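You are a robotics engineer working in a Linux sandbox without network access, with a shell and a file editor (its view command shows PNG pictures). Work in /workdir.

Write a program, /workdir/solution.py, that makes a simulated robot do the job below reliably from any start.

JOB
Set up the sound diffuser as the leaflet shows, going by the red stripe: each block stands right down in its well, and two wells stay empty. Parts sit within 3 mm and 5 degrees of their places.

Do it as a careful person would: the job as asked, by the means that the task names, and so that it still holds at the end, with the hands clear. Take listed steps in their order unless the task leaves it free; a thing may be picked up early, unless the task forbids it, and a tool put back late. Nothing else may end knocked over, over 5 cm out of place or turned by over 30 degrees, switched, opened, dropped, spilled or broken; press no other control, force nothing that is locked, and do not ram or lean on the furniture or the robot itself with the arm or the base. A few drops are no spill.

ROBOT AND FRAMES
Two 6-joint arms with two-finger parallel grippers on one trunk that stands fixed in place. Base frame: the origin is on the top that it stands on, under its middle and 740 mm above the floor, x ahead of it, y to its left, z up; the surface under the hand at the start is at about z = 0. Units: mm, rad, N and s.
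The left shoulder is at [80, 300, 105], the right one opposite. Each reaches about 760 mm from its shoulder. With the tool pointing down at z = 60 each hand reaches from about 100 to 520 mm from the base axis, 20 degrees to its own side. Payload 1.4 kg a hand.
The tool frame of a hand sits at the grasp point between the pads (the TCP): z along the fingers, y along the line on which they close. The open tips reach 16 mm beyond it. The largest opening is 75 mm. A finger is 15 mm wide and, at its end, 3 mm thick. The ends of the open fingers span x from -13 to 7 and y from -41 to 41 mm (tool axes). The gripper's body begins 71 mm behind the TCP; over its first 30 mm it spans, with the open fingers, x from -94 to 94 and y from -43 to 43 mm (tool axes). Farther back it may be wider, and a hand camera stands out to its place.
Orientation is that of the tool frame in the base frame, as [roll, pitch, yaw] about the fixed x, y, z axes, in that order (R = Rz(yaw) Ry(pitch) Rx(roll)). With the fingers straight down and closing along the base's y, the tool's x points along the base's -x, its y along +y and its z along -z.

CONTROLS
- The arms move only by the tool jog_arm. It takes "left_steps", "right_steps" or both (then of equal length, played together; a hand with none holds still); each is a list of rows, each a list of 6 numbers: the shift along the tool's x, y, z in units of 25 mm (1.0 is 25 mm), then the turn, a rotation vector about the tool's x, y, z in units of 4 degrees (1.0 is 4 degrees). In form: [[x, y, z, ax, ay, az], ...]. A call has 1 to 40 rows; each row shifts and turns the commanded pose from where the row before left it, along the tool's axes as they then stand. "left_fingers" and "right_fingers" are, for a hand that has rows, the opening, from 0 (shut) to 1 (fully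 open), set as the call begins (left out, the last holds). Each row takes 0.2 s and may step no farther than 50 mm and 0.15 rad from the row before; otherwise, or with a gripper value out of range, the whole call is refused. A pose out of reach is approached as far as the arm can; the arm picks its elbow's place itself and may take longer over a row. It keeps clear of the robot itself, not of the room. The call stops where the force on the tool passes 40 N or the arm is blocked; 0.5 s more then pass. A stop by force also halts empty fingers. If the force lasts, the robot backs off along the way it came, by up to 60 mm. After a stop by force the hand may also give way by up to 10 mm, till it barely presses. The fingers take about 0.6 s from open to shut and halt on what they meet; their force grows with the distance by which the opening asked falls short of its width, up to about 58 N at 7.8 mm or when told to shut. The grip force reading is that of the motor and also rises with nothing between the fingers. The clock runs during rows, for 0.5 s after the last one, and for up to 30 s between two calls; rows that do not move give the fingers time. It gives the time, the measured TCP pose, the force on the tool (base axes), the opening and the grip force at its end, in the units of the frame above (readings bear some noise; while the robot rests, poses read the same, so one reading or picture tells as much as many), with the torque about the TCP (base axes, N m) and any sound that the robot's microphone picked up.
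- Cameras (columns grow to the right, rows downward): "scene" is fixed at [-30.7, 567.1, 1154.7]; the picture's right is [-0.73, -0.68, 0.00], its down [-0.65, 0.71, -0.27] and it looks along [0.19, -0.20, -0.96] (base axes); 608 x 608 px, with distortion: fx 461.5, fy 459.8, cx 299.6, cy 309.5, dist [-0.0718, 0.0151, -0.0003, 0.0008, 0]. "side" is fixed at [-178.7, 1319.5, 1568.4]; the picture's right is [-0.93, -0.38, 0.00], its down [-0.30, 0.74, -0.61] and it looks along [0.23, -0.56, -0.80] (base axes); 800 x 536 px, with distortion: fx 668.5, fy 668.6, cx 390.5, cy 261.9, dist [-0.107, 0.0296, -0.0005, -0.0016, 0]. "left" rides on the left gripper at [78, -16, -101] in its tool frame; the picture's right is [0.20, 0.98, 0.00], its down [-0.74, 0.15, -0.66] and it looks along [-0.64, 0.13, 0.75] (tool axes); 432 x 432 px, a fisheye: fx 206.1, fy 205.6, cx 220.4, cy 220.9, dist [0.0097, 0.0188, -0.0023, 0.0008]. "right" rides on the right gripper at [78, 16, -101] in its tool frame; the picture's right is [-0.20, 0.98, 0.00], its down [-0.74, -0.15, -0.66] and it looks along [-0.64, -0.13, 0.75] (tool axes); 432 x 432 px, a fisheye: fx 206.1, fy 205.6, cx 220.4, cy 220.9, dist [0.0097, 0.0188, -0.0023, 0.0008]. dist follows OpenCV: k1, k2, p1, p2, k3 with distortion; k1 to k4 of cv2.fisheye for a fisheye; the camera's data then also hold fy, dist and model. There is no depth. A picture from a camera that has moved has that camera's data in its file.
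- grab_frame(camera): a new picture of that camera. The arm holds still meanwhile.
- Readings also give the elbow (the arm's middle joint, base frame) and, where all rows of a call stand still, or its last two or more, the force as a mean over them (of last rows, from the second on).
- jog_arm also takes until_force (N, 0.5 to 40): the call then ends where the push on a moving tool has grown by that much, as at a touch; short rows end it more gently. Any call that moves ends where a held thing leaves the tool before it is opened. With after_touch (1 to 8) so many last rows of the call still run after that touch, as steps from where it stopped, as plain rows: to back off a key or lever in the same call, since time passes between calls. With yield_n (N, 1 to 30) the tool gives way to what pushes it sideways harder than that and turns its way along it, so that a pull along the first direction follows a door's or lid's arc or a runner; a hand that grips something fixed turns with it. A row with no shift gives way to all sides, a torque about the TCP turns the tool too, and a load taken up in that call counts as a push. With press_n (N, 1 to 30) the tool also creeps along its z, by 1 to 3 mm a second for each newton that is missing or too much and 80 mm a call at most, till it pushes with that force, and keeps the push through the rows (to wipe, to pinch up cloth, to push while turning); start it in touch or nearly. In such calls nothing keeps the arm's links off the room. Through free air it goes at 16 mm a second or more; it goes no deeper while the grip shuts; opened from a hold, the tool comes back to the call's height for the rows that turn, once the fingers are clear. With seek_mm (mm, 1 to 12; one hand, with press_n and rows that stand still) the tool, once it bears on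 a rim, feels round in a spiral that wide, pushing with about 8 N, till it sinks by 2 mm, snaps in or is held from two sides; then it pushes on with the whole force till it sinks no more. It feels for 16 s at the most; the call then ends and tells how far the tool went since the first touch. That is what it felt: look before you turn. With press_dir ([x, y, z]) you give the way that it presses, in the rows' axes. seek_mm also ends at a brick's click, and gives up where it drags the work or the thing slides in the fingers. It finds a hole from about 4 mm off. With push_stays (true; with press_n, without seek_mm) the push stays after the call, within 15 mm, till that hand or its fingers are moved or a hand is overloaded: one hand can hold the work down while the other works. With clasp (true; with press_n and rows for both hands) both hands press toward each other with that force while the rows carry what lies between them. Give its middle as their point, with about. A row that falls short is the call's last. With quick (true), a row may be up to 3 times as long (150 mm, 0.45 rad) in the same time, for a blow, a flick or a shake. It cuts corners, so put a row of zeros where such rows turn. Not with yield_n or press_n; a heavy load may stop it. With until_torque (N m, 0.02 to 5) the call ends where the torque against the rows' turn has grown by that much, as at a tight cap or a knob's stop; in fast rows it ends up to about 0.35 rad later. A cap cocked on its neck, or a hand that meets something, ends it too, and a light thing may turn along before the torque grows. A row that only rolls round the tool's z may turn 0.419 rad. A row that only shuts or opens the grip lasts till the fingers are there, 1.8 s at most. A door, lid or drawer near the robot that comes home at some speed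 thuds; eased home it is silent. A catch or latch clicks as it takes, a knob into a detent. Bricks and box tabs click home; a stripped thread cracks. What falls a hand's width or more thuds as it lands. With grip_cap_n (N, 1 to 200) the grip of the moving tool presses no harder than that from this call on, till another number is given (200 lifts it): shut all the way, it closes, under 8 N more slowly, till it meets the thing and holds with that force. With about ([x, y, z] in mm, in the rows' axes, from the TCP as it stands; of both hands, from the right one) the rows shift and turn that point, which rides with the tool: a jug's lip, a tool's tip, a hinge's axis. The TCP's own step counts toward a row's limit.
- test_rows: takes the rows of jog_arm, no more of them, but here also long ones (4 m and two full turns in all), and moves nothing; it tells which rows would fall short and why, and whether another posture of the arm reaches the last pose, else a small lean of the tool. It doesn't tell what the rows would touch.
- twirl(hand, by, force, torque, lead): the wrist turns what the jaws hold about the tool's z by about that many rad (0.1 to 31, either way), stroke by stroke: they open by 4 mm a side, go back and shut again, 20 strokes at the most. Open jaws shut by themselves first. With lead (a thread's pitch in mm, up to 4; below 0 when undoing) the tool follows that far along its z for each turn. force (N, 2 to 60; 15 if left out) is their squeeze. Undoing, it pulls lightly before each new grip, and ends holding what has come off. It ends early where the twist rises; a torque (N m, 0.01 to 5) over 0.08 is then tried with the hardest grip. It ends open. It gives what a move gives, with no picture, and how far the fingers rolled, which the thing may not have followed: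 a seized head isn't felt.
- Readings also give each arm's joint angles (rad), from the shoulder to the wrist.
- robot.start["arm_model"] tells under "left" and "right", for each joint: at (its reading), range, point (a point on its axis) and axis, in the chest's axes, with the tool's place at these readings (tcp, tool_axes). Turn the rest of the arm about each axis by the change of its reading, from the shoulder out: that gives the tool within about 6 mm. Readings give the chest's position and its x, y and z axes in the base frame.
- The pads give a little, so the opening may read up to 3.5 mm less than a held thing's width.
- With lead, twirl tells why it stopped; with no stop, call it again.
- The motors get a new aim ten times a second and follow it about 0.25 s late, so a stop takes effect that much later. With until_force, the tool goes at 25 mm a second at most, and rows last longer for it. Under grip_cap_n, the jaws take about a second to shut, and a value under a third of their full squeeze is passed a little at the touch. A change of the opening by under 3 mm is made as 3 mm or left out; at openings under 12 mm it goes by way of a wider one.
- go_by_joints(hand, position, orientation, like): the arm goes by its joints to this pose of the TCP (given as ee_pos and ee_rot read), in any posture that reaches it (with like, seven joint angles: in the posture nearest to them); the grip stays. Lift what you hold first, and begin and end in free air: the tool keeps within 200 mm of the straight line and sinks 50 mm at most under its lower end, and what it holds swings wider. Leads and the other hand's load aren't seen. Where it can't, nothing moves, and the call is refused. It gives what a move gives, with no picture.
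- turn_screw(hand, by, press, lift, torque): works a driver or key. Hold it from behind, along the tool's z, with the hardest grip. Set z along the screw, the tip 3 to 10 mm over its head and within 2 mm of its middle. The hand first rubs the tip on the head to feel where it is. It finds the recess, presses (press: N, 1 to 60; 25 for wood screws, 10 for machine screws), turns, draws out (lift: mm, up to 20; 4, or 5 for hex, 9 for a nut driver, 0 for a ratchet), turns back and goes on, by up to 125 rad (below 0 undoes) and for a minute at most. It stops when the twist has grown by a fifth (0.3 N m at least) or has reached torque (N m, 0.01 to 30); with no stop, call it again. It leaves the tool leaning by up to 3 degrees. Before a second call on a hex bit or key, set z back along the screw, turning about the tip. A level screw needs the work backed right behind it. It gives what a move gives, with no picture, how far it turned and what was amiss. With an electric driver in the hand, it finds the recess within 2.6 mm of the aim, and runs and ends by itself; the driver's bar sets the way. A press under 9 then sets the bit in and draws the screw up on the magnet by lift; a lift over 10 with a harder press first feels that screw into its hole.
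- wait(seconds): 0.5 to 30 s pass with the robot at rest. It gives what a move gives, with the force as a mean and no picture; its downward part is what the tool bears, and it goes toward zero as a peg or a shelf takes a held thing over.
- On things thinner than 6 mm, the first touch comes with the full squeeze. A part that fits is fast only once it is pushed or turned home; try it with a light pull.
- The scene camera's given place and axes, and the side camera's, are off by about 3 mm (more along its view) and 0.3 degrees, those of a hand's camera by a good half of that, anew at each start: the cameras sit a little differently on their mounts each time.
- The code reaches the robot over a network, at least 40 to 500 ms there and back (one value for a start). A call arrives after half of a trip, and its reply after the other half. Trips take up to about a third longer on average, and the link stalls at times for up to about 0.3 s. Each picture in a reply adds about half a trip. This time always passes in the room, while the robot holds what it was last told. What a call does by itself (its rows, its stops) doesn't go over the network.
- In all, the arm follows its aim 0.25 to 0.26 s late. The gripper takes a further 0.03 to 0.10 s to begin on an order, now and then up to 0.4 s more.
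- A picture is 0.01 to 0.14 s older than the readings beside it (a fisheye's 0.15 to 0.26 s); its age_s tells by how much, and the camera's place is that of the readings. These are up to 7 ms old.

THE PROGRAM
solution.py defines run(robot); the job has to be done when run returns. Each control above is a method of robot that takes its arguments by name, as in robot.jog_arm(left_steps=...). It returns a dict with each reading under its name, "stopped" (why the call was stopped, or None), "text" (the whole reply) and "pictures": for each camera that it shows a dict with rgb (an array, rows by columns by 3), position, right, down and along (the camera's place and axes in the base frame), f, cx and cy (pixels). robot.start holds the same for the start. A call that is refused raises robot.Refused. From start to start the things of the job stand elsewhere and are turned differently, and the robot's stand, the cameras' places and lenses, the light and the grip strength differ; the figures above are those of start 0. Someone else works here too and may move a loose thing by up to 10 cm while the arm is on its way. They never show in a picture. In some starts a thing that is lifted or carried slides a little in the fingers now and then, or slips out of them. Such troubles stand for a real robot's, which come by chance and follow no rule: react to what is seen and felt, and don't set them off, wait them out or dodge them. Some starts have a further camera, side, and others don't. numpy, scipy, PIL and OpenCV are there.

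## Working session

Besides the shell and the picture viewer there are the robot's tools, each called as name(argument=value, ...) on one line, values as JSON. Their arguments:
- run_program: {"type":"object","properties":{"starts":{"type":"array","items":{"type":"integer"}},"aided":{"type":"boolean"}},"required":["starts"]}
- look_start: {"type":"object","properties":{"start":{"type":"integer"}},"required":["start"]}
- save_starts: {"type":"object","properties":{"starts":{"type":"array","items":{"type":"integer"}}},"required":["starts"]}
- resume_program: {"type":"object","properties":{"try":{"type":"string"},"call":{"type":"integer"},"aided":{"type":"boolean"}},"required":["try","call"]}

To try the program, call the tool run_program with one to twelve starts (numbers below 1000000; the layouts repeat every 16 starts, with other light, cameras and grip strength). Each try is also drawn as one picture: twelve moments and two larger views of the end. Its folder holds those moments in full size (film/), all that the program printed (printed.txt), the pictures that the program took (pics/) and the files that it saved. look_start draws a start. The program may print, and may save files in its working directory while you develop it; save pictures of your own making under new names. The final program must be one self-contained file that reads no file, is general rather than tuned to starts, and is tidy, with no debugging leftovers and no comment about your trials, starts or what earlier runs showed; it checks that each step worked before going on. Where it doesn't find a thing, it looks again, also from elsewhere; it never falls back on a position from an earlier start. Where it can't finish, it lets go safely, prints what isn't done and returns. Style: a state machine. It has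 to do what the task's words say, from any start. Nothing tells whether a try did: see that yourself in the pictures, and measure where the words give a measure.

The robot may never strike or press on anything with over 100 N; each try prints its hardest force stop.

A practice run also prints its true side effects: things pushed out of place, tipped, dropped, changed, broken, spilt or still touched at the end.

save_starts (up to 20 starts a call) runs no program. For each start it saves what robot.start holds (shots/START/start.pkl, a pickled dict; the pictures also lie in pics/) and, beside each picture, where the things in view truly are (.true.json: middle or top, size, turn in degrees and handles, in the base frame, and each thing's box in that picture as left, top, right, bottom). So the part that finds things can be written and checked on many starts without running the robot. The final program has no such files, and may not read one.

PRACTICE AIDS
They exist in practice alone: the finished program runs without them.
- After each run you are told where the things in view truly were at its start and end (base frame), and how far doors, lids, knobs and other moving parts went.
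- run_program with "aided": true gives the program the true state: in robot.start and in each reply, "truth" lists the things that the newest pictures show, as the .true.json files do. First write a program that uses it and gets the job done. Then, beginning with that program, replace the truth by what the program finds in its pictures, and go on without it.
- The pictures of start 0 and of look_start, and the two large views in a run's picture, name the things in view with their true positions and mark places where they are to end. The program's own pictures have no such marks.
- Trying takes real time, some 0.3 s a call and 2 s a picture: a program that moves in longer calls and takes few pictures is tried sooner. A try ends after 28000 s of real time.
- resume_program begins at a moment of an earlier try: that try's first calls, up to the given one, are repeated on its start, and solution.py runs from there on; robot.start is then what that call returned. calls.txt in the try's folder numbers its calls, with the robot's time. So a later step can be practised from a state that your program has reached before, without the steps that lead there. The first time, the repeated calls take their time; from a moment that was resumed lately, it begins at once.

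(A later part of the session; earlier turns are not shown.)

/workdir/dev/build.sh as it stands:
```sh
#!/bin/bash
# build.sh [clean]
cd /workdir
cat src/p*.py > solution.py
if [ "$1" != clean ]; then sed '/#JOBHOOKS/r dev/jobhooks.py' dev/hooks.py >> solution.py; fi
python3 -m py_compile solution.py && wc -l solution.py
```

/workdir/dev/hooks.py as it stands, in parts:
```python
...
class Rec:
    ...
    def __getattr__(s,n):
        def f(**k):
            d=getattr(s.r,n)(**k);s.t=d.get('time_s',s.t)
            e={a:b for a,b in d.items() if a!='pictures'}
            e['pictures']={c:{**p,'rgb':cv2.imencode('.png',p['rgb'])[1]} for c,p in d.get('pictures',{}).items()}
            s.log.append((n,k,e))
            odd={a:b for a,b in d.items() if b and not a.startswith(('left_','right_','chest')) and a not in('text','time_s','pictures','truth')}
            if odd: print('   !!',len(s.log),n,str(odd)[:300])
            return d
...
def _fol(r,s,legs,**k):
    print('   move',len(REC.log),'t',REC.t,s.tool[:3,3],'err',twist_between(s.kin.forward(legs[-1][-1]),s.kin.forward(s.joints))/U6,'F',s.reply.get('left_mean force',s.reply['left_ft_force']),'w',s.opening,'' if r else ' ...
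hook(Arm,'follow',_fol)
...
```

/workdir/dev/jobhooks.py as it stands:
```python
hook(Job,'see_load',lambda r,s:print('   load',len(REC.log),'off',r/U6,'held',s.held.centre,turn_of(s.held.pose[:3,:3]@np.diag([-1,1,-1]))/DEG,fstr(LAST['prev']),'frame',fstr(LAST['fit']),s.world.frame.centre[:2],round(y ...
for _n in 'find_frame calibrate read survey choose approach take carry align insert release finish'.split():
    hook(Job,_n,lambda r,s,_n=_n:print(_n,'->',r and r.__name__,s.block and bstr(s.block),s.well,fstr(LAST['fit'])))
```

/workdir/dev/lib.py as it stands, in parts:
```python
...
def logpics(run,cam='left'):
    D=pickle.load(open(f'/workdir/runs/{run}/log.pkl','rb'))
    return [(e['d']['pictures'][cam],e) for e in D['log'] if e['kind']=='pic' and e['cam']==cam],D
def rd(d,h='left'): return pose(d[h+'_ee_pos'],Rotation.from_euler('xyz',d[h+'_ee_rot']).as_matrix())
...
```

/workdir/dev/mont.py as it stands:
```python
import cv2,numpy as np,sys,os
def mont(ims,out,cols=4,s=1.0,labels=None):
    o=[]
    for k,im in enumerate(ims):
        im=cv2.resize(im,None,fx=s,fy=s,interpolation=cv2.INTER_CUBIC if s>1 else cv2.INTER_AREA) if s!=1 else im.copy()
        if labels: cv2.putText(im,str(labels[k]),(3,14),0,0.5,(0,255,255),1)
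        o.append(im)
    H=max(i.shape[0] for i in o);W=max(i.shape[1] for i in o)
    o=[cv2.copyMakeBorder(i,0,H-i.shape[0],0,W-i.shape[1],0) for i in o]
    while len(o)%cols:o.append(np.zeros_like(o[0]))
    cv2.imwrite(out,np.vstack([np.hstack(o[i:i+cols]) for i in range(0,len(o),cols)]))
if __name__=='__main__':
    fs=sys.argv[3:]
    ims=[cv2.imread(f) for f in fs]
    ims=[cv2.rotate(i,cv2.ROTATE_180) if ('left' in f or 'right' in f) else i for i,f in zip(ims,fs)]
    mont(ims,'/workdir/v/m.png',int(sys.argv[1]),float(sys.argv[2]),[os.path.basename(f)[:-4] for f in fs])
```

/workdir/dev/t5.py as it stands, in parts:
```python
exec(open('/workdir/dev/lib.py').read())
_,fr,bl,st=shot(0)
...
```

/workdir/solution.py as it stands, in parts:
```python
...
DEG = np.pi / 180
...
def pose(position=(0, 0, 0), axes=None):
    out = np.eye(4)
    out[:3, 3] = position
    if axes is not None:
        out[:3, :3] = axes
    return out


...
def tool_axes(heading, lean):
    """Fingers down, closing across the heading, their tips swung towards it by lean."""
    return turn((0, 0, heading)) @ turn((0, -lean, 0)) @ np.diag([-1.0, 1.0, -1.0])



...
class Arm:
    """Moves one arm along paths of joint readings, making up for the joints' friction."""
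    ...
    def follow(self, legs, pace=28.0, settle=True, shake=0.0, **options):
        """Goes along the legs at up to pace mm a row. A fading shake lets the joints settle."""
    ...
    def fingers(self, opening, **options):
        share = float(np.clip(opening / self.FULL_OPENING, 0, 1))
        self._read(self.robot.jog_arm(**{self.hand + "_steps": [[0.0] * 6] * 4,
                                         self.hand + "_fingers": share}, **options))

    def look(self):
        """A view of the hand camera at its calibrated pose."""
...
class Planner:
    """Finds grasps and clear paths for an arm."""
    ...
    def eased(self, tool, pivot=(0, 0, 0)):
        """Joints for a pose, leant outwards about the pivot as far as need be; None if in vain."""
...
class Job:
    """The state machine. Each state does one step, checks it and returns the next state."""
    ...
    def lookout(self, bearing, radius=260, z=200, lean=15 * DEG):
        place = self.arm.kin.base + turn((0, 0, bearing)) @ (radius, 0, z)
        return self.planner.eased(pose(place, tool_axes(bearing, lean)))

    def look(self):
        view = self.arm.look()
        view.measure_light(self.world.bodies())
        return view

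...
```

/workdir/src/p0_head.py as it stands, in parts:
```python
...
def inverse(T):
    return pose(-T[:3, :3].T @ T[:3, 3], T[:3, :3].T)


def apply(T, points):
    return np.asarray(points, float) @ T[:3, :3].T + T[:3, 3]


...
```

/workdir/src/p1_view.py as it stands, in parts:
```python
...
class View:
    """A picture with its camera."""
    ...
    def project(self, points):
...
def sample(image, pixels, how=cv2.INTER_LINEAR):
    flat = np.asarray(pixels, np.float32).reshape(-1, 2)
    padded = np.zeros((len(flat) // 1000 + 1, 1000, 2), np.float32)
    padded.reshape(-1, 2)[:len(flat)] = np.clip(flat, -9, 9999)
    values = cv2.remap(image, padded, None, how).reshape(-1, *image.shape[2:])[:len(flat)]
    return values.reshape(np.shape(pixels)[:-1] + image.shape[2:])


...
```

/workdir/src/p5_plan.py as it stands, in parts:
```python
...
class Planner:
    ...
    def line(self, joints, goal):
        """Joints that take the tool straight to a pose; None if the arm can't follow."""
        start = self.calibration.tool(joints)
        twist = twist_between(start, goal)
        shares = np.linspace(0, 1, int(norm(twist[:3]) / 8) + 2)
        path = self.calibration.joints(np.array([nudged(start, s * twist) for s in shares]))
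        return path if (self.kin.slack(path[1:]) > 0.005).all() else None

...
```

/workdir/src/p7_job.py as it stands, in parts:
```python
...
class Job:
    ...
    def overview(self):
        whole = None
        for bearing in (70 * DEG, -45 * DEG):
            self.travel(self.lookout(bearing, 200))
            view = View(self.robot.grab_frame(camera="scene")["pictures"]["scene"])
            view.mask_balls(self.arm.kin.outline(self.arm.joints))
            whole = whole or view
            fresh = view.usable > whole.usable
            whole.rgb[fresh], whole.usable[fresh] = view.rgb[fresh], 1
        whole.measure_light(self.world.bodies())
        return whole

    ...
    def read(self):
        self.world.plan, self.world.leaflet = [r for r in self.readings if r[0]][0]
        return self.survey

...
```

```bash
cd /workdir && sed -i "s/not a.startswith(('left_','right_','chest'))/not a.startswith(('left_','right_','chest','left joints'))/" dev/hooks.py; grep -v "joints allow" runs/008_start0/printed.txt | cut -c1-620 | head -90
```

```text
   move 1 t 3.4 [257.2 300.6 200.1] err [-2.9  0.6  0.1 -0.   0.5  0. ] F [1.5, -0.9, 2.6] w 75.0 
   move 2 t 8.9 [128.4 487.1 199.4] err [-0.1 -0.8 -0.6 -0.2  0.2 -0.1] F [-0.8, -0.7, -1.2] w 75.0 
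   move 4 t 16.4 [201.7 159.6 199.7] err [ 0.2  1.  -0.3  0.4 -0.   0.2] F [-0.4, 0.3, -1.4] w 75.0 
find_frame -> calibrate None None 496/0.68
   move 6 t 22.8 [254.9 252.9 169.7] err [-0.6 -0.3 -0.3 -0.2  0.2 -0.3] F [-0.2, -0.9, -0.7] w 75.0 
   cal 7 660/0.87 0.1 [-0.7 -0.   0.3  1.8  2.5  2.7 -4.9 -3.8 -1.6  0.3 -0.3  0.2 -0.   0.  -0. ]
   move 8 t 29.0 [226.2 300.9 204.3] err [ 0.3 -0.5 -0.7 -0.1  0.   0.1] F [-0.1, 0.8, -1.7] w 75.0 
   cal 9 621/0.83 0.7 [ 0.5 -0.1 -0.2  2.3  2.3  4.  -3.8 -6.8 -2.1  0.3 -0.3 -0.2 -0.  -0.  -0. ]
   move 11 t 38.8 [256.4 253.9 166.4] err [ 1.   0.7  1.4 -0.1 -0.4  0.2] F [0.08, -0.04, -0.09] w 75.0 
   cal 12 550/0.87 0.7 [ 0.6 -0.1 -0.1  2.3  2.4  4.1 -4.5 -6.7 -2.3 -0.6 -0.5 -0.4  0.   0.1 -0. ]
   leaflet bw.bo otowb wb.tw twbot [460.4 380.6  57.7]
   move 14 t 49.9 [214.9  87.9 188.9] err [-1.   0.  -1.1  0.4  0.2 -0.3] F [-1.0, 0.8, -1.8] w 75.0 
   cal 15 341/0.85 1.1 [ 0.7  0.1 -0.2  2.6  2.5  4.3 -5.  -6.8 -3.2 -0.6 -0.7 -0.4 -0.1 -0.2 -0. ]
   move 17 t 59.5 [362.2 228.3 168.7] err [-0.2  0.8 -1.3 -0.3  0.1  0.3] F [-1.12, 0.4, -1.83] w 75.0 
   cal 18 534/0.95 1.1 [ 0.8 -0.2  0.2  2.5  2.6  4.4 -4.9 -7.5 -3.  -0.8 -0.5 -0.9 -0.1 -0.2 -0. ]
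   move 19 t 65.4 [274.4 248.7 254.9] err [-0.5  0.2 -0.1  0.2 -0.  -0.2] F [0.0, 0.6, -1.2] w 75.0 
   cal 20 463/0.92 1.1 [ 0.8 -0.1  0.2  2.4  2.6  4.3 -5.3 -7.3 -2.7 -1.  -0.6 -0.7 -0.1 -0.2 -0. ]
   leaflet bw.bo otowb wb.tw twbot [465.3 382.6  53.7]
   move 22 t 75.0 [262.6 281.6 165.9] err [ 0.2 -0.8  0.8 -0.3  0.1 -0.1] F [-0.57, -0.64, -0.89] w 75.0 
   cal 23 615/0.95 1.9 [ 0.6 -0.   0.   2.4  2.4  4.1 -5.  -6.4 -3.  -0.9 -1.  -0.9 -0.1 -0.1  0. ]
   move 25 t 87.2 [253.6 459.8 191.6] err [ 0.1  0.5  1.8  0.1 -0.5  0.1] F [-0.1, 1.0, 0.6] w 75.0 
   cal 26 246/0.82 2.0 [ 0.5  0.   0.   2.3  2.3  4.  -5.2 -6.5 -3.2 -0.8 -0.9 -0.9 -0.2 -0.2  0. ]
calibrate -> read None None 246/0.82
read -> survey None None 246/0.82
   review 26 16 [array([209.4, 561.9]), array([208.6, -54.6])] w(177,561,28|-3,0|1.8) w(177,494,28|-6,0|1.7) w(176,80,28|1,0|1.6) w(174,-190,27|7,0|1.5) w(174,-123,28|3,0|1.5) o(175,13,40|-8,0|1.7) o(176,696,40|1,0|1.4) o(175,427,40|-4,0|1.4) o(176,628,40|4,0|1.4) t(246,-157,52|-3,0|1.9) t(247,460,52|-2,0|1.8) t(175,-55,53|4,0|1.5) t(245,-89,52|6,0|1.4) b(247,663,65|7,0|1.8) b(247,595,65|-1,0|1.7) b(247,528,65|-3,0|1.3)
   move 27 t 100.6 [244.3 536.  199.2] err [-0.5 -0.4 -0.8 -0.1  0.3 -0.1] F [-0.9, -0.4, -0.6] w 75.0 
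   review 28 16 [array([209.4, 561.9]), array([208.6, -54.6])] w(174,494,29|-6,0|2.5) w(174,561,28|-2,0|2.4) w(176,80,28|1,0|1.6) w(174,-190,27|7,0|1.5) w(174,-123,28|3,0|1.5) o(174,631,40|3,0|2.5) o(174,699,41|-1,0|2.4) o(175,13,40|-8,0|1.7) o(175,427,40|-4,0|1.4) t(245,460,51|-2,0|2.9) t(246,-157,52|-3,0|1.9) t(175,-55,53|4,0|1.5) t(245,-89,52|6,0|1.4) b(245,595,65|-2,1|2.7) b(245,528,64|-4,1|2.6) b(247,663,65|7,0|1.8)
   move 29 t 108.7 [231.9 683.9 202.7] err [ 0.9  0.2  2.8  0.4 -0.1 -0.1] F [-0.2, 0.6, 0.1] w 75.0 
   review 30 16 [array([209.4, 561.9]), array([208.6, -54.6])] w(174,494,29|-6,0|2.5) w(174,561,28|-2,0|2.4) w(176,80,28|1,0|1.6) w(174,-190,27|7,0|1.5) w(174,-123,28|3,0|1.5) o(173,629,40|4,1|2.5) o(173,697,41|0,1|2.4) o(175,13,40|-8,0|1.7) o(175,427,40|-4,0|1.4) t(245,460,51|-2,0|2.9) t(246,-157,52|-3,0|1.9) t(175,-55,53|4,0|1.5) t(245,-89,52|6,0|1.4) b(244,593,65|-3,1|2.7) b(244,662,64|4,1|2.6) b(245,528,64|-4,1|2.6)
   move 32 t 123.4 [242.   11.9 199.9] err [ 1.8  0.2 -0.1 -0.1  0.1  0.1] F [0.5, -1.1, 1.6] w 75.0 
   review 33 17 [array([209.4, 561.9]), array([210.7, -58.4])] w(176,78,29|2,0|2.8) w(174,494,29|-6,0|2.5) w(174,561,28|-2,0|2.4) w(174,-123,28|3,0|1.5) o(173,629,40|4,1|2.5) o(175,10,41|-6,0|2.5) o(173,697,41|0,1|2.4) o(175,427,40|-4,0|1.4) t(245,460,51|-2,0|2.9) t(176,-58,53|3,0|2.6) t(247,-93,53|2,0|2.2) t(246,-157,52|-3,0|1.9) b(244,593,65|-3,1|2.7) b(247,44,64|1,1|2.7) b(247,-25,65|4,1|2.6) b(244,662,64|4,1|2.6) b(245,528,64|-4,1|2.6)
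   move 34 t 131.8 [ 218.2 -132.3  203.7] err [ 0.8 -0.   3.8 -0.6 -0.3  0.2] F [-0.1, 0.1, 0.6] w 75.0 
   review 35 18 [array([209.4, 561.9]), array([210.7, -58.4])] w(176,78,29|2,0|2.8) w(174,494,29|-6,0|2.5) w(174,561,28|-2,0|2.4) w(175,-126,30|4,0|2.4) w(175,-199,28|5,0|2.1) o(173,629,40|4,1|2.5) o(175,10,41|-6,0|2.5) o(173,697,41|0,1|2.4) o(175,427,40|-4,0|1.4) t(245,460,51|-2,0|2.9) t(247,-91,54|1,1|2.8) t(248,-160,53|-5,1|2.7) t(176,-56,54|3,0|2.7) b(244,593,65|-3,1|2.7) b(247,44,64|1,1|2.7) b(247,-22,66|5,1|2.7) b(244,662,64|4,1|2.6) b(245,528,64|-4,1|2.6)
survey -> choose None None 9/0.26
choose -> approach w(175,-126,30|4,0|2.4) (3, 1) 9/0.26
   move 36 t 141.8 [ 174.4 -125.4   88.8] err [-0.9  0.6 -3.3  0.5  0.1 -0.2] F [1.1, 0.8, -0.3] w 49.0 
approach -> take w(175,-126,30|4,0|2.4) (3, 1) 113/0.74
   move 38 t 146.8 [ 174.7 -124.8   51.4] err [-0.7  1.3  1.4 -0.2 -0.1  0.2] F [-0.3, 0.1, -0.4] w 49.0 
   fingers 0 35.1 58.2 [-0.21, 0.8, 0.25]
take -> carry w(175,-126,29|3,0|2.4) (3, 1) 2/0.09
   move 42 t 164.2 [316.2 293.   92.1] err [-0.3 -1.4 -1.9  0.   0.5 -0.2] F [-0.7, -0.8, -1.2] w 34.9 
carry -> align w(175,-126,29|3,0|2.4) (3, 1) 2/0.09
   load 43 off [ 3.7 -1.  23.9 -0.2 -3.3  0.1] held [ 6.4  1.1 20.6] [ 0.2 21.5 -0.1] 28/0.65 frame 560/0.84 [254.7 253.7] 0.2
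   move 44 t 168.2 [315.1 293.5  88.3] err [ 0.1 -0.3  1.   0.1 -0.  -0. ] F [-2.1, -0.1, -1.2] w 34.9 
   load 45 off [-1.4 -0.8 21.8  0.4 -0.6  0.4] held [ 7.3  0.3 18.3] [-0.2 20.8 -0.4] 25/0.60 frame 568/0.81 [254.5 253.4] 0.1
   move 46 t 171.5 [317.  294.7  84.9] err [ 0.3  0.3 -0.4  0.  -0.2 -0. ] F [0.2, -0.5, -0.2] w 34.9 
   load 47 off [ 0.2 -0.1 18.4  0.  -0.6 -0.2] held [ 7.4  0.5 18.2] [-0.2 20.4 -0.3] 25/0.60 frame 589/0.82 [254.6 253.7] 0.2
align -> insert w(175,-126,29|3,0|2.4) (3, 1) 589/0.82
   move 48 t 176.8 [318.6 294.5  67.6] err [ 1.5  0.1  2.3 -0.1 -0.4  0.2] F [-0.6, -0.1, -0.1] w 34.9 
   load 49 off [ 2.   0.7  1.4 -0.2 -0.4  0.4] held [ 7.4  0.6 18.2] [-0.1 20.5 -0.4] 10/0.36 frame 558/0.76 [254.1 253. ] 0.0
insert -> release w(175,-126,29|3,0|2.4) (3, 1) 558/0.76
   fingers 45.0 45.0 0.0 [1.37, 0.36, 1.25]
   move 51 t 182.6 [315.4 295.1 107.3] err [-3.   0.4 -2.1  0.   0.5 -0. ] F [-2.9, -0.3, -1.1] w 45.0 
release -> choose w(175,-126,29|3,0|2.4) (3, 1) 527/0.80
choose -> approach w(176,78,29|2,0|2.8) (2, 4) 527/0.80
   move 54 t 193.9 [178.   78.5  91.1] err [ 2.   0.5 -0.9  0.3 -0.2  0. ] F [0.4, -1.6, -0.4] w 49.0 
approach -> take w(175,78,31|3,0|2.1) (2, 4) 16/0.55
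   move 56 t 199.2 [179.   68.1  62.1] err [ 3.6 -9.4 11.5 -2.8 -1.5 -0.3] F [-2.5, 1.2, 5.1] w 48.9 
   fingers 0 34.8 58.3 [-0.97, 0.24, 4.95]
take -> carry w(175,78,30|3,0|2.1) (2, 4) 32/0.58
   move 60 t 210.5 [281.9 181.3  95.4] err [-3.   7.3 -8.1  2.5  1.6  0.2] F [0.2, -0.3, -0.3] w 34.8 
carry -> align w(175,78,30|3,0|2.1) (2, 4) 32/0.58
   load 61 off [-3.5 12.6 19.2  2.  -0.6 -0.2] held [13.  -1.7 27.5] [ 2.6  5.6 -0.2] 39/0.89 frame 659/0.89 [254.8 251.4] -0.1
   move 62 t 214.4 [283.9 170.4  93.4] err [-1.8  0.4 -1.8  0.2  0.1  0. ] F [-1.7, 0.9, -0.7] w 34.8 
   load 63 off [-3.6  0.5 19.5  0.3  1.  -0.1] held [13.7 -1.8 25.1] [ 2.5  6.5 -0.2] 39/0.85 frame 573/0.84 [255.  251.3] -0.1
   move 64 t 217.6 [287.1 170.4  93. ] err [ 0.7  0.1 -0.3 -0.   0.2 -0. ] F [1.3, 0.2, -0.5] w 34.8 
   load 65 off [ 1.6  0.3 16.5 -0.3 -2.7  0.3] held [14.1 -1.9 27.3] [ 2.8  3.7 -0.3] 40/0.89 frame 564/0.87 [254.8 250.7] -0.2
   move 66 t 221.1 [286.5 170.2  96. ] err [-1.   0.6  1.2 -0.1 -0.1  0. ] F [-0.5, -0.5, -0.8] w 34.8 
   load 67 off [-1.1  0.  20.6 -0.   1.  -0.2] held [13.4 -1.7 27.1] [ 2.5  4.9 -0.2] 38/0.86 frame 579/0.84 [255.1 251.5] -0.1
   move 68 t 224.3 [288.1 169.3  94.1] err [ 1.3 -0.8 -0.4  0.1 -0.2 -0.2] F [-1.7, 1.2, -1.2] w 34.8 
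align -> insert w(175,78,30|3,0|2.1) (2, 4) 579/0.84
   move 69 t 229.3 [286.6 170.3  79. ] err [-0.1  0.1  4.6 -0.1 -0.4  0.1] F [-0.9, 0.3, 2.3] w 34.8 
   load 70 off [ 1.   0.1 -0.1 -0.9 -0.3 -1.3] held [12.8 -1.1 30.2] [3.6 4.8 1.1] 29/0.88 frame 549/0.88 [255.1 251.4] -0.0
insert -> release w(175,78,30|3,0|2.1) (2, 4) 549/0.88
   fingers 45.0 44.9 0.0 [-0.33, 0.09, 1.37]
   move 72 t 235.1 [286.4 170.8 116.8] err [-0.1  0.5 -4.3 -0.1  0.5  0.1] F [-1.1, 1.1, -1.0] w 44.9 
release -> choose w(175,78,30|3,0|2.1) (2, 4) 634/0.89
choose -> approach w(174,494,29|-6,0|2.5) (2, 0) 634/0.89
   move 75 t 249.6 [174.7 494.3  91.6] err [ 0.7  0.   0.2 -0.3 -0.2  0. ] F [0.6, -0.1, 0.2] w 48.8 
Traceback (most recent call last):
  File "solution.py", line 1478, in run
    try: Job(REC).run()
         ~~~~~~~~~~~~^^
  File "solution.py", line 1274, in run
    state = state()
  File "solution.py", line 1455, in g
    r=f(*a,**k);after(r,*a,**k);return r
  File "solution.py", line 1366, in approach
    raise Stuck("gone")
<run_path>.Stuck: gone
```

```bash
cd /workdir && ls runs/008_start0/pics | tr '\n' ' '; python3 dev/mont.py 4 1 $(ls runs/008_start0/pics/*left.png | tail -16)
```

```text
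000_left.json 000_left.png 000_right.json 000_right.png 000_scene.json 000_scene.png 000_side.json 000_side.png 004_scene.json 004_scene.png 007_scene.json 007_scene.png 010_left.json 010_left.png 013_left.json 013_left.png 017_left.json 017_left.png 021_left.json 021_left.png 025_left.json 025_left.png 028_left.json 028_left.png 032_left.json 032_left.png 036_left.json 036_left.png 039_left.json 039_left.png 042_left.json 042_left.png 046_left.json 046_left.png 049_left.json 049_left.png 052_left.json 052_left.png 054_left.json 054_left.png 059_left.json 059_left.png 062_left.json 062_left.png 064_left.json 064_left.png 066_left.json 066_left.png 070_left.json 070_left.png 074_left.json 074_left.png 076_left.json 076_left.png 081_left.json 081_left.png 083_left.json 083_left.png 085_left.json 085_left.png 088_left.json 088_left.png 091_left.json 091_left.png 095_left.json 095_left.png 099_left.json 099_left.png 
```

View /workdir/v/m.png

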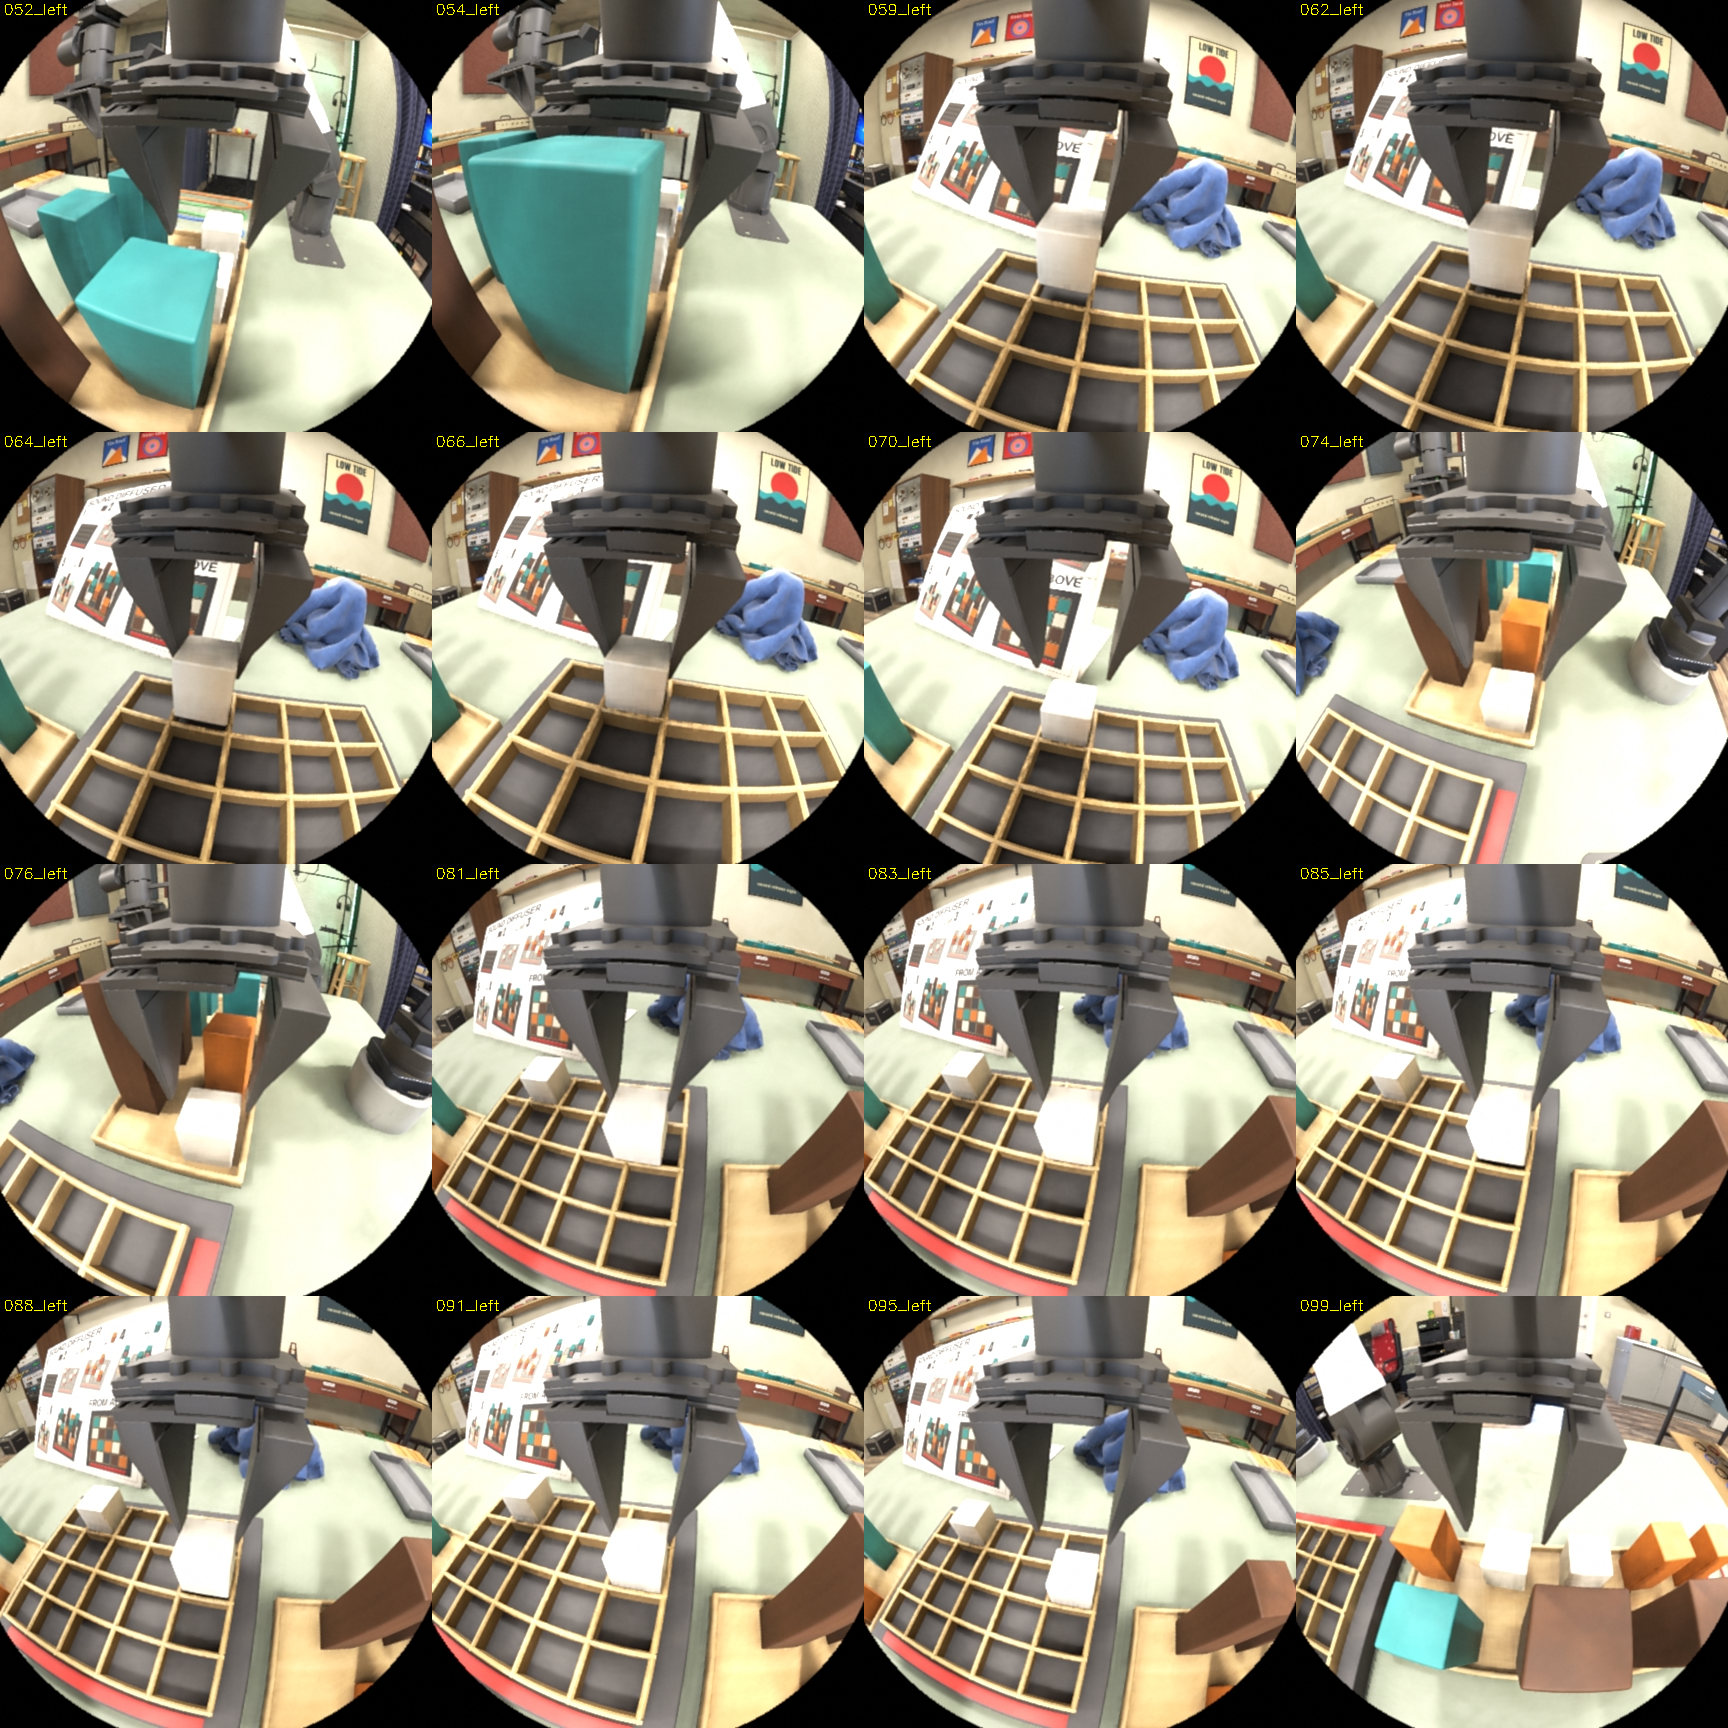

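```bash
cd /workdir && cat > dev/e4.py <<'E'

def probe(s):
    R=Arm(s.robot,'right');PR=Planner(R.calibration)
    s.arm.follow([[s.arm.joints, s.lookout(0, 200)]])
    s.arm.follow([[s.arm.joints, s.planner.eased(pose((340,130,215),tool_axes(-25*DEG,35*DEG)))]])
    for place,h,l in (((330,10,185),-90,0),((330,10,185),90,0),((330,10,185),0,0)):
        q=PR.eased(pose(place,tool_axes(h*DEG,l*DEG)))
        if q is None: print('no',h);continue
        R.follow([[R.joints,PR.eased(pose((330,-200,190),tool_axes(0,10*DEG)))],[PR.eased(pose((330,-200,190),tool_axes(0,10*DEG))),q]])
        for o in (75,49,0):
            R.fingers(o);s.arm.look()
Job.run=probe
E
sed -i "s/s.reply.get('left_mean force',s.reply\['left_ft_force'\])/s.reply['left_ft_force']/" dev/hooks.py; dev/build.sh; cat dev/e4.py >> solution.py
```

```text
1482 solution.py
```

run_program(starts=[4], aided=true)

```text
start 4: the program ran to its end; ended at 52 s after 17 calls; force stops 0; side effects: none; picture: runs/009_start4/film.png
truly, at the start (base frame, mm): diffuser frame middle [260.0, 260.0, 20.0], turned -90.0 degrees; short block middle [181.0, 499.0, 28.0], turned -95.0 degrees; short block middle [181.0, 88.0, 28.0], turned -88.0 degrees; short block middle [181.0, 566.0, 28.0], turned -92.0 degrees; short block middle [181.0, -180.0, 28.0], turned -85.0 degrees; short block middle [181.0, -113.0, 28.0], turned -89.0 degrees; medium block middle [181.0, 432.0, 40.0], turned -93.0 degrees; medium block middle [181.0, 633.0, 40.0], turned -86.0 degrees; medium block middle [181.0, 700.0, 40.0], turned -90.0 degrees; medium block middle [181.0, 21.0, 40.0], turned -94.0 degrees; long block middle [181.0, -46.0, 53.0], turned -87.0 degrees; long block middle [251.0, 466.0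, 53.0], turned -91.0 degrees; long block middle [251.0, -146.0, 53.0], turned -95.0 degrees; long block middle [251.0, -79.0, 53.0], turned -88.0 degrees; extra long block middle [251.0, 600.0, 65.0], turned -92.0 degrees; extra long block middle [251.0, 667.0, 65.0], turned -85.0 degrees
truly, at the end (base frame, mm): diffuser frame middle [260.0, 260.0, 20.0], turned -90.0 degrees; short block middle [181.0, 499.0, 28.0], turned -95.0 degrees; short block middle [181.0, 88.0, 28.0], turned -88.0 degrees; short block middle [181.0, 566.0, 28.0], turned -92.0 degrees; short block middle [181.0, -180.0, 28.0], turned -85.0 degrees; short block middle [181.0, -113.0, 28.0], turned -89.0 degrees; medium block middle [181.0, 432.0, 40.0], turned -93.0 degrees; medium block middle [181.0, 633.0, 40.0], turned -86.0 degrees; medium block middle [181.0, 700.0, 40.0], turned -90.0 degrees; medium block middle [181.0, 21.0, 40.0], turned -94.0 degrees; long block middle [181.0, -46.0, 53.0], turned -87.0 degrees; long block middle [251.0, 466.0, 53.0], turned -91.0 degrees; long block middle [251.0, -146.0, 53.0], turned -95.0 degrees; long block middle [251.0, -79.0, 53.0], turned -88.0 degrees; extra long block middle [251.0, 600.0, 65.0], turned -92.0 degrees; extra long block middle [251.0, 667.0, 65.0], turned -85.0 degrees
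   move 1 t 5.8 [259.6 300.7 199.3] err [-0.4  0.8 -0.7  0.1  0.3  0.1] F [-0.9, 0.3, -2.3] w 74.9 
   move 2 t 12.1 [339.5 129.2 215.5] err [-0.5 -0.8  0.5  0.1 -0.  -0.1] F [-0.8, 1.1, -1.8] w 74.9 
no -90
   !! 3 jog_arm {'right hand out of reach, approached as far as the arm can': 'row 40 (row 40: the arm would meet the other arm; short by 3.0 mm and 0.017 rad)', "right joints allow a turn about the tool's z of": [2.793, -1.396]}
   move 3 t 21.0 [332.7  -8.4 188.4] err [  2.7 -18.4   3.4  -0.4   1.   -5.5] F [1.3, -0.2, 2.3] w 74.9 FAILED
   !! 4 jog_arm {"right joints allow a turn about the tool's z of": [2.793, -1.396]}
   fingers 75 74.9 0.1 [0.24, 0.49, 0.51]
   !! 6 jog_arm {"right joints allow a turn about the tool's z of": [2.793, -1.396]}
   fingers 49 49.0 0.0 [0.19, 0.15, 0.86]
   !! 8 jog_arm {"right joints allow a turn about the tool's z of": [2.793, -1.396]}
   fingers 0 0.0 0.1 [0.25, 0.61, 0.58]
   !! 10 jog_arm {"right joints allow a turn about the tool's z of": [1.396, -2.793]}
   !! 11 jog_arm {"right joints allow a turn about the tool's z of": [1.222, -0.873]}
   move 11 t 42.8 [327.7  17.8 182.6] err [-2.3  7.8 -2.4  0.5 -0.   1.6] F [1.5, -0.1, 0.5] w 0.0 
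   !! 12 jog_arm {"right joints allow a turn about the tool's z of": [1.222, -0.873]}
   fingers 75 74.9 0.1 [0.44, -0.46, 0.26]
   !! 14 jog_arm {"right joints allow a turn about the tool's z of": [1.222, -0.873]}
   fingers 49 49.0 0.1 [0.49, -0.39, 0.28]
   !! 16 jog_arm {"right joints allow a turn about the tool's z of": [1.222, -0.873]}
   fingers 0 0.0 0.2 [0.24, -0.3, 0.36]
END t 51.0 calls 17 real 41 cpu 1
```

```bash
cd /workdir && python3 dev/mont.py 3 1.4 $(ls runs/009_start4/pics/*left.png | tail -6)
```

```text
(no output)
```

View /workdir/v/m.png

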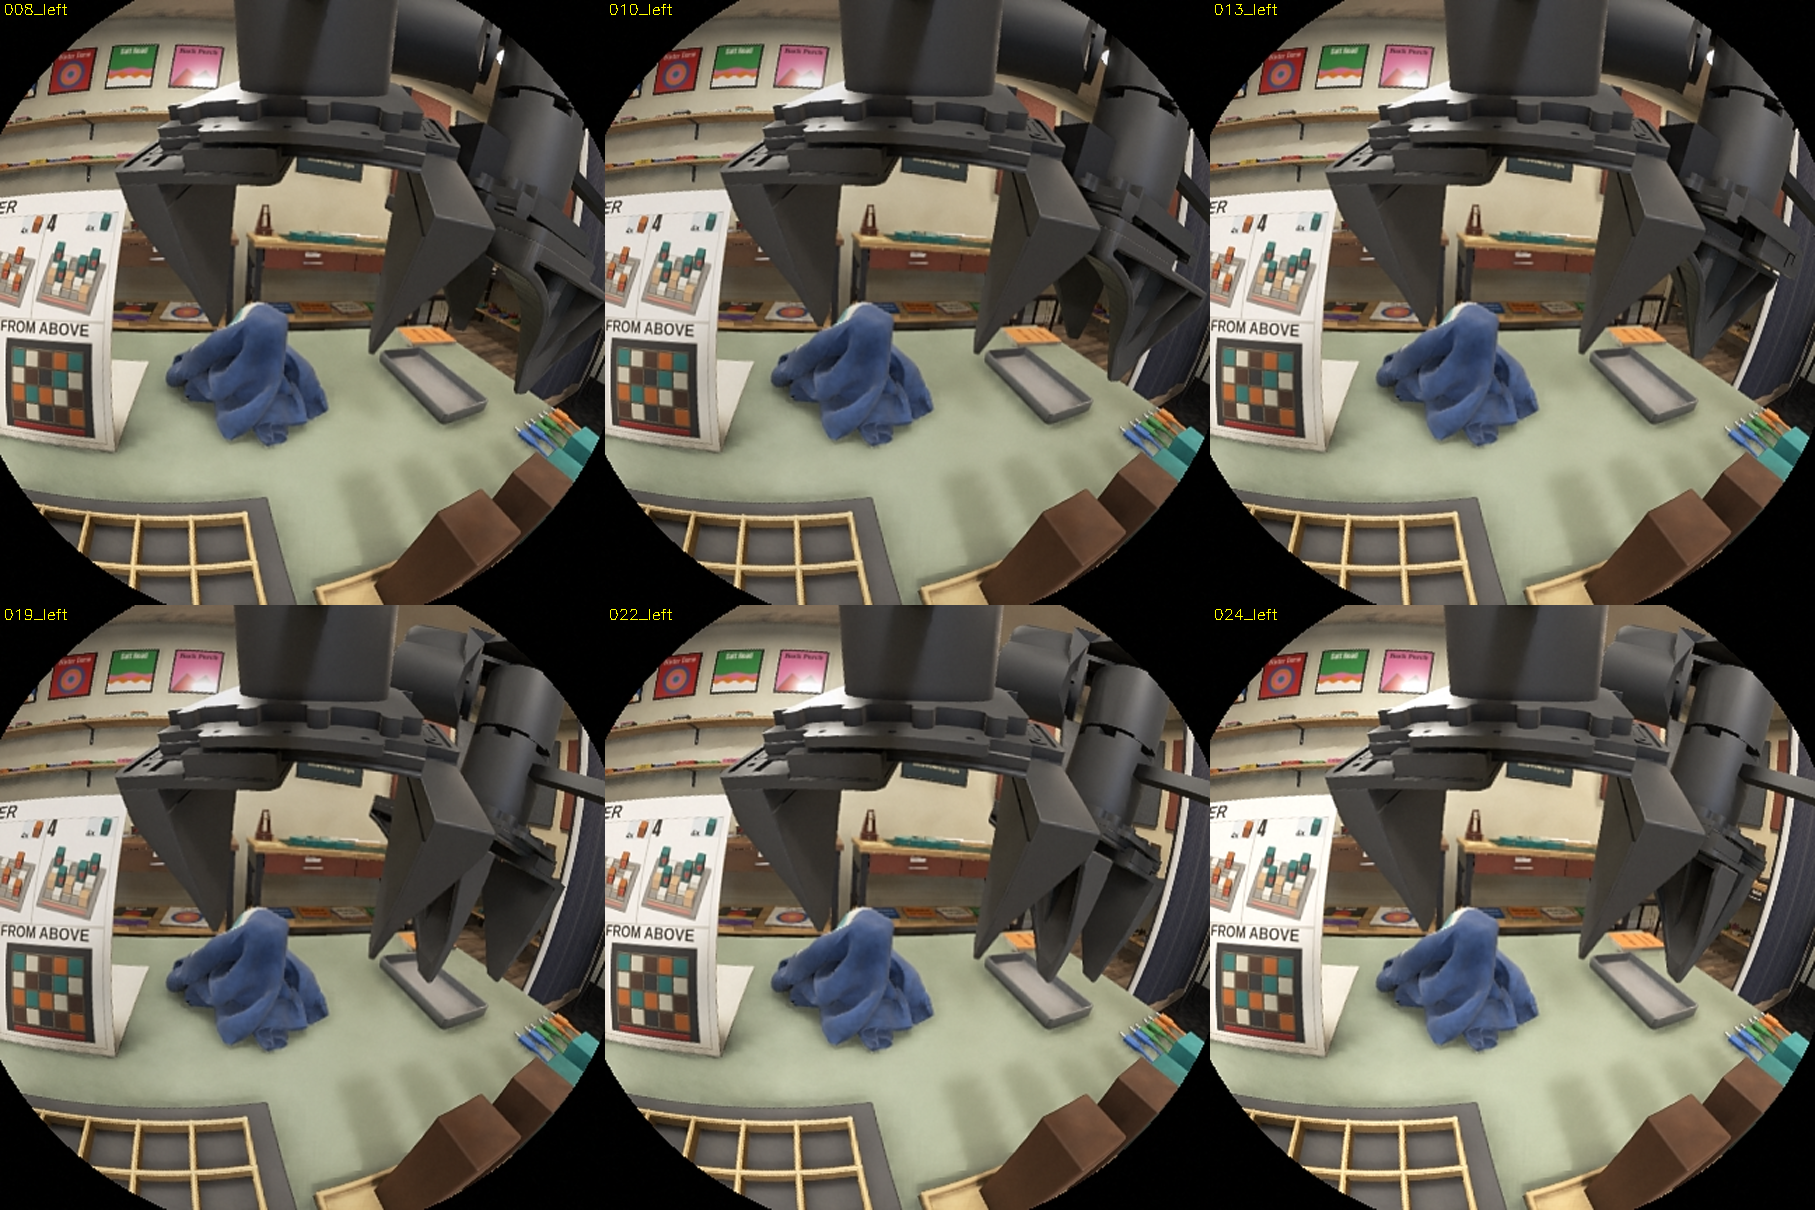

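```bash
cd /workdir && cat > dev/e4.py <<'E'

def probe(s):
    R=Arm(s.robot,'right');PR=Planner(R.calibration)
    s.arm.follow([[s.arm.joints, s.lookout(0, 200)]],left_fingers=0)
    s.arm.follow([[s.arm.joints, s.planner.eased(pose((340,170,190),tool_axes(-20*DEG,38*DEG)))]])
    for place,h,l in (((330,10,180),113,0),((330,10,180),23,0)):
        q=PR.eased(pose(place,tool_axes(h*DEG,l*DEG)))
        if q is None: print('no',h);continue
        R.follow([[R.joints,PR.eased(pose((330,-200,190),tool_axes(0,10*DEG)))],[PR.eased(pose((330,-200,190),tool_axes(0,10*DEG))),q]])
        for o in (75,49,0):
            R.fingers(o);s.arm.look()
Job.run=probe
E
dev/build.sh; cat dev/e4.py >> solution.py
```

```text
1482 solution.py
```

run_program(starts=[4], aided=true)

```text
start 4: the program ran to its end; ended at 56 s after 18 calls; force stops 0; side effects: none; picture: runs/010_start4/film.png
truly, at the start (base frame, mm): diffuser frame middle [260.0, 260.0, 20.0], turned -90.0 degrees; short block middle [181.0, 499.0, 28.0], turned -95.0 degrees; short block middle [181.0, 88.0, 28.0], turned -88.0 degrees; short block middle [181.0, 566.0, 28.0], turned -92.0 degrees; short block middle [181.0, -180.0, 28.0], turned -85.0 degrees; short block middle [181.0, -113.0, 28.0], turned -89.0 degrees; medium block middle [181.0, 432.0, 40.0], turned -93.0 degrees; medium block middle [181.0, 633.0, 40.0], turned -86.0 degrees; medium block middle [181.0, 700.0, 40.0], turned -90.0 degrees; medium block middle [181.0, 21.0, 40.0], turned -94.0 degrees; long block middle [181.0, -46.0, 53.0], turned -87.0 degrees; long block middle [251.0, 466.0, 53.0], turned -91.0 degrees; long block middle [251.0, -146.0, 53.0], turned -95.0 degrees; long block middle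 [251.0, -79.0, 53.0], turned -88.0 degrees; extra long block middle [251.0, 600.0, 65.0], turned -92.0 degrees; extra long block middle [251.0, 667.0, 65.0], turned -85.0 degrees
truly, at the end (base frame, mm): diffuser frame middle [260.0, 260.0, 20.0], turned -90.0 degrees; short block middle [181.0, 499.0, 28.0], turned -95.0 degrees; short block middle [181.0, 88.0, 28.0], turned -88.0 degrees; short block middle [181.0, 566.0, 28.0], turned -92.0 degrees; short block middle [181.0, -180.0, 28.0], turned -85.0 degrees; short block middle [181.0, -113.0, 28.0], turned -89.0 degrees; medium block middle [181.0, 432.0, 40.0], turned -93.0 degrees; medium block middle [181.0, 633.0, 40.0], turned -86.0 degrees; medium block middle [181.0, 700.0, 40.0], turned -90.0 degrees; medium block middle [181.0, 21.0, 40.0], turned -94.0 degrees; long block middle [181.0, -46.0, 53.0], turned -87.0 degrees; long block middle [251.0, 466.0, 53.0], turned -91.0 degrees; long block middle [251.0, -146.0, 53.0], turned -95.0 degrees; long block middle [251.0, -79.0, 53.0], turned -88.0 degrees; extra long block middle [251.0, 600.0, 65.0], turned -92.0 degrees; extra long block middle [251.0, 667.0, 65.0], turned -85.0 degrees
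   move 1 t 5.8 [260.  300.6 199.3] err [-0.   0.7 -0.7  0.1  0.2  0. ] F [-0.5, 0.2, -2.0] w 0.0 
   move 2 t 11.9 [338.8 169.7 190.2] err [-1.2 -0.3  0.2  0.2 -0.   0.2] F [-1.1, 1.3, -1.8] w 0.0 
   !! 3 jog_arm {"right joints allow a turn about the tool's z of": [0.524, -1.222]}
   !! 4 jog_arm {"right joints allow a turn about the tool's z of": [0.349, -1.047]}
   move 4 t 25.5 [329.9   9.3 179.6] err [-0.1 -0.7 -0.4 -0.1 -0.  -0.2] F [-1.1, 0.7, -1.2] w 74.9 
   !! 5 jog_arm {"right joints allow a turn about the tool's z of": [0.349, -1.047]}
   fingers 75 74.9 41.4 [-0.94, 0.89, -1.22]
   !! 7 jog_arm {"right joints allow a turn about the tool's z of": [0.349, -1.047]}
   fingers 49 49.0 41.5 [-0.85, 0.95, -1.12]
   !! 9 jog_arm {"right joints allow a turn about the tool's z of": [0.349, -1.047]}
   fingers 0 0.0 41.1 [-0.83, 0.37, -1.04]
   !! 11 jog_arm {"right joints allow a turn about the tool's z of": [1.745, -2.443]}
   !! 12 jog_arm {"right joints allow a turn about the tool's z of": [1.571, -2.618]}
   move 12 t 47.4 [329.7  10.6 180.9] err [-0.3  0.6  0.9  0.1 -0.   0. ] F [-0.4, 0.9, -0.8] w 0.0 
   !! 13 jog_arm {"right joints allow a turn about the tool's z of": [1.571, -2.618]}
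   fingers 75 74.5 41.6 [-0.85, 0.38, -0.72]
   !! 15 jog_arm {"right joints allow a turn about the tool's z of": [1.571, -2.618]}
   fingers 49 49.3 41.2 [-0.68, 0.61, -0.69]
   !! 17 jog_arm {"right joints allow a turn about the tool's z of": [1.571, -2.618]}
   fingers 0 0.0 41.0 [-0.81, 0.56, -0.75]
END t 54.8 calls 18 real 43 cpu 1
```

```bash
cd /workdir && cat >> dev/lib.py <<'E'
def load(run):
    d=sorted(glob.glob(f'/workdir/runs/{run}*'))[-1]
    D=pickle.load(open(d+'/log.pkl','rb'))
    for n,k,e in D['log']:
        for p in e['pictures'].values(): p['rgb']=cv2.imdecode(p['rgb'],1)
    return D
E
cat > dev/t6.py <<'E'
exec(open('/workdir/dev/lib.py').read())
D=load('*start4');ims=[]
for i,(n,k,e) in enumerate(D['log']):
    if n!='grab_frame': continue
    v=View(e['pictures']['left']);last=D['log'][i-1][2];T=rd(last,'right');o=last['right_width']
    eye=apply(inverse(T),v.pose[:3,3]);print(eye)
    a,b=np.meshgrid(np.arange(-120,120,.4),np.arange(-170,50,.4))
    side=abs(eye[1])>abs(eye[0])
    P=np.stack([a-20,0*a,b],-1) if side else np.stack([0*a-44,a,b],-1)
    im=(255*(sample(v.rgb,v.project(apply(T,P)),cv2.INTER_CUBIC).clip(0,255)/255)**.6)[...,::-1].astype(np.uint8).copy()
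    for g in range(-120,121,20): cv2.line(im,(int((g+120)/.4),0),(int((g+120)/.4),8),(0,255,255));cv2.putText(im,str(g-20*side),(int((g+120)/.4)-10,20),0,.35,(0,255,255))
    for g in range(-160,50,20): cv2.putText(im,'-'+str(g),(0,int((g+170)/.4)+3),0,.35,(0,255,255))
    ims.append(im)
mont(ims,'v/m.png',3)
E
python3 dev/t6.py
```

```text
[-218.64   24.94  -30.03]
[-218.5    24.9   -29.94]
[-218.51   24.89  -30.04]
[ 23.58 217.76 -24.64]
[ 23.58 217.99 -24.71]
[ 23.   217.65 -24.62]
```

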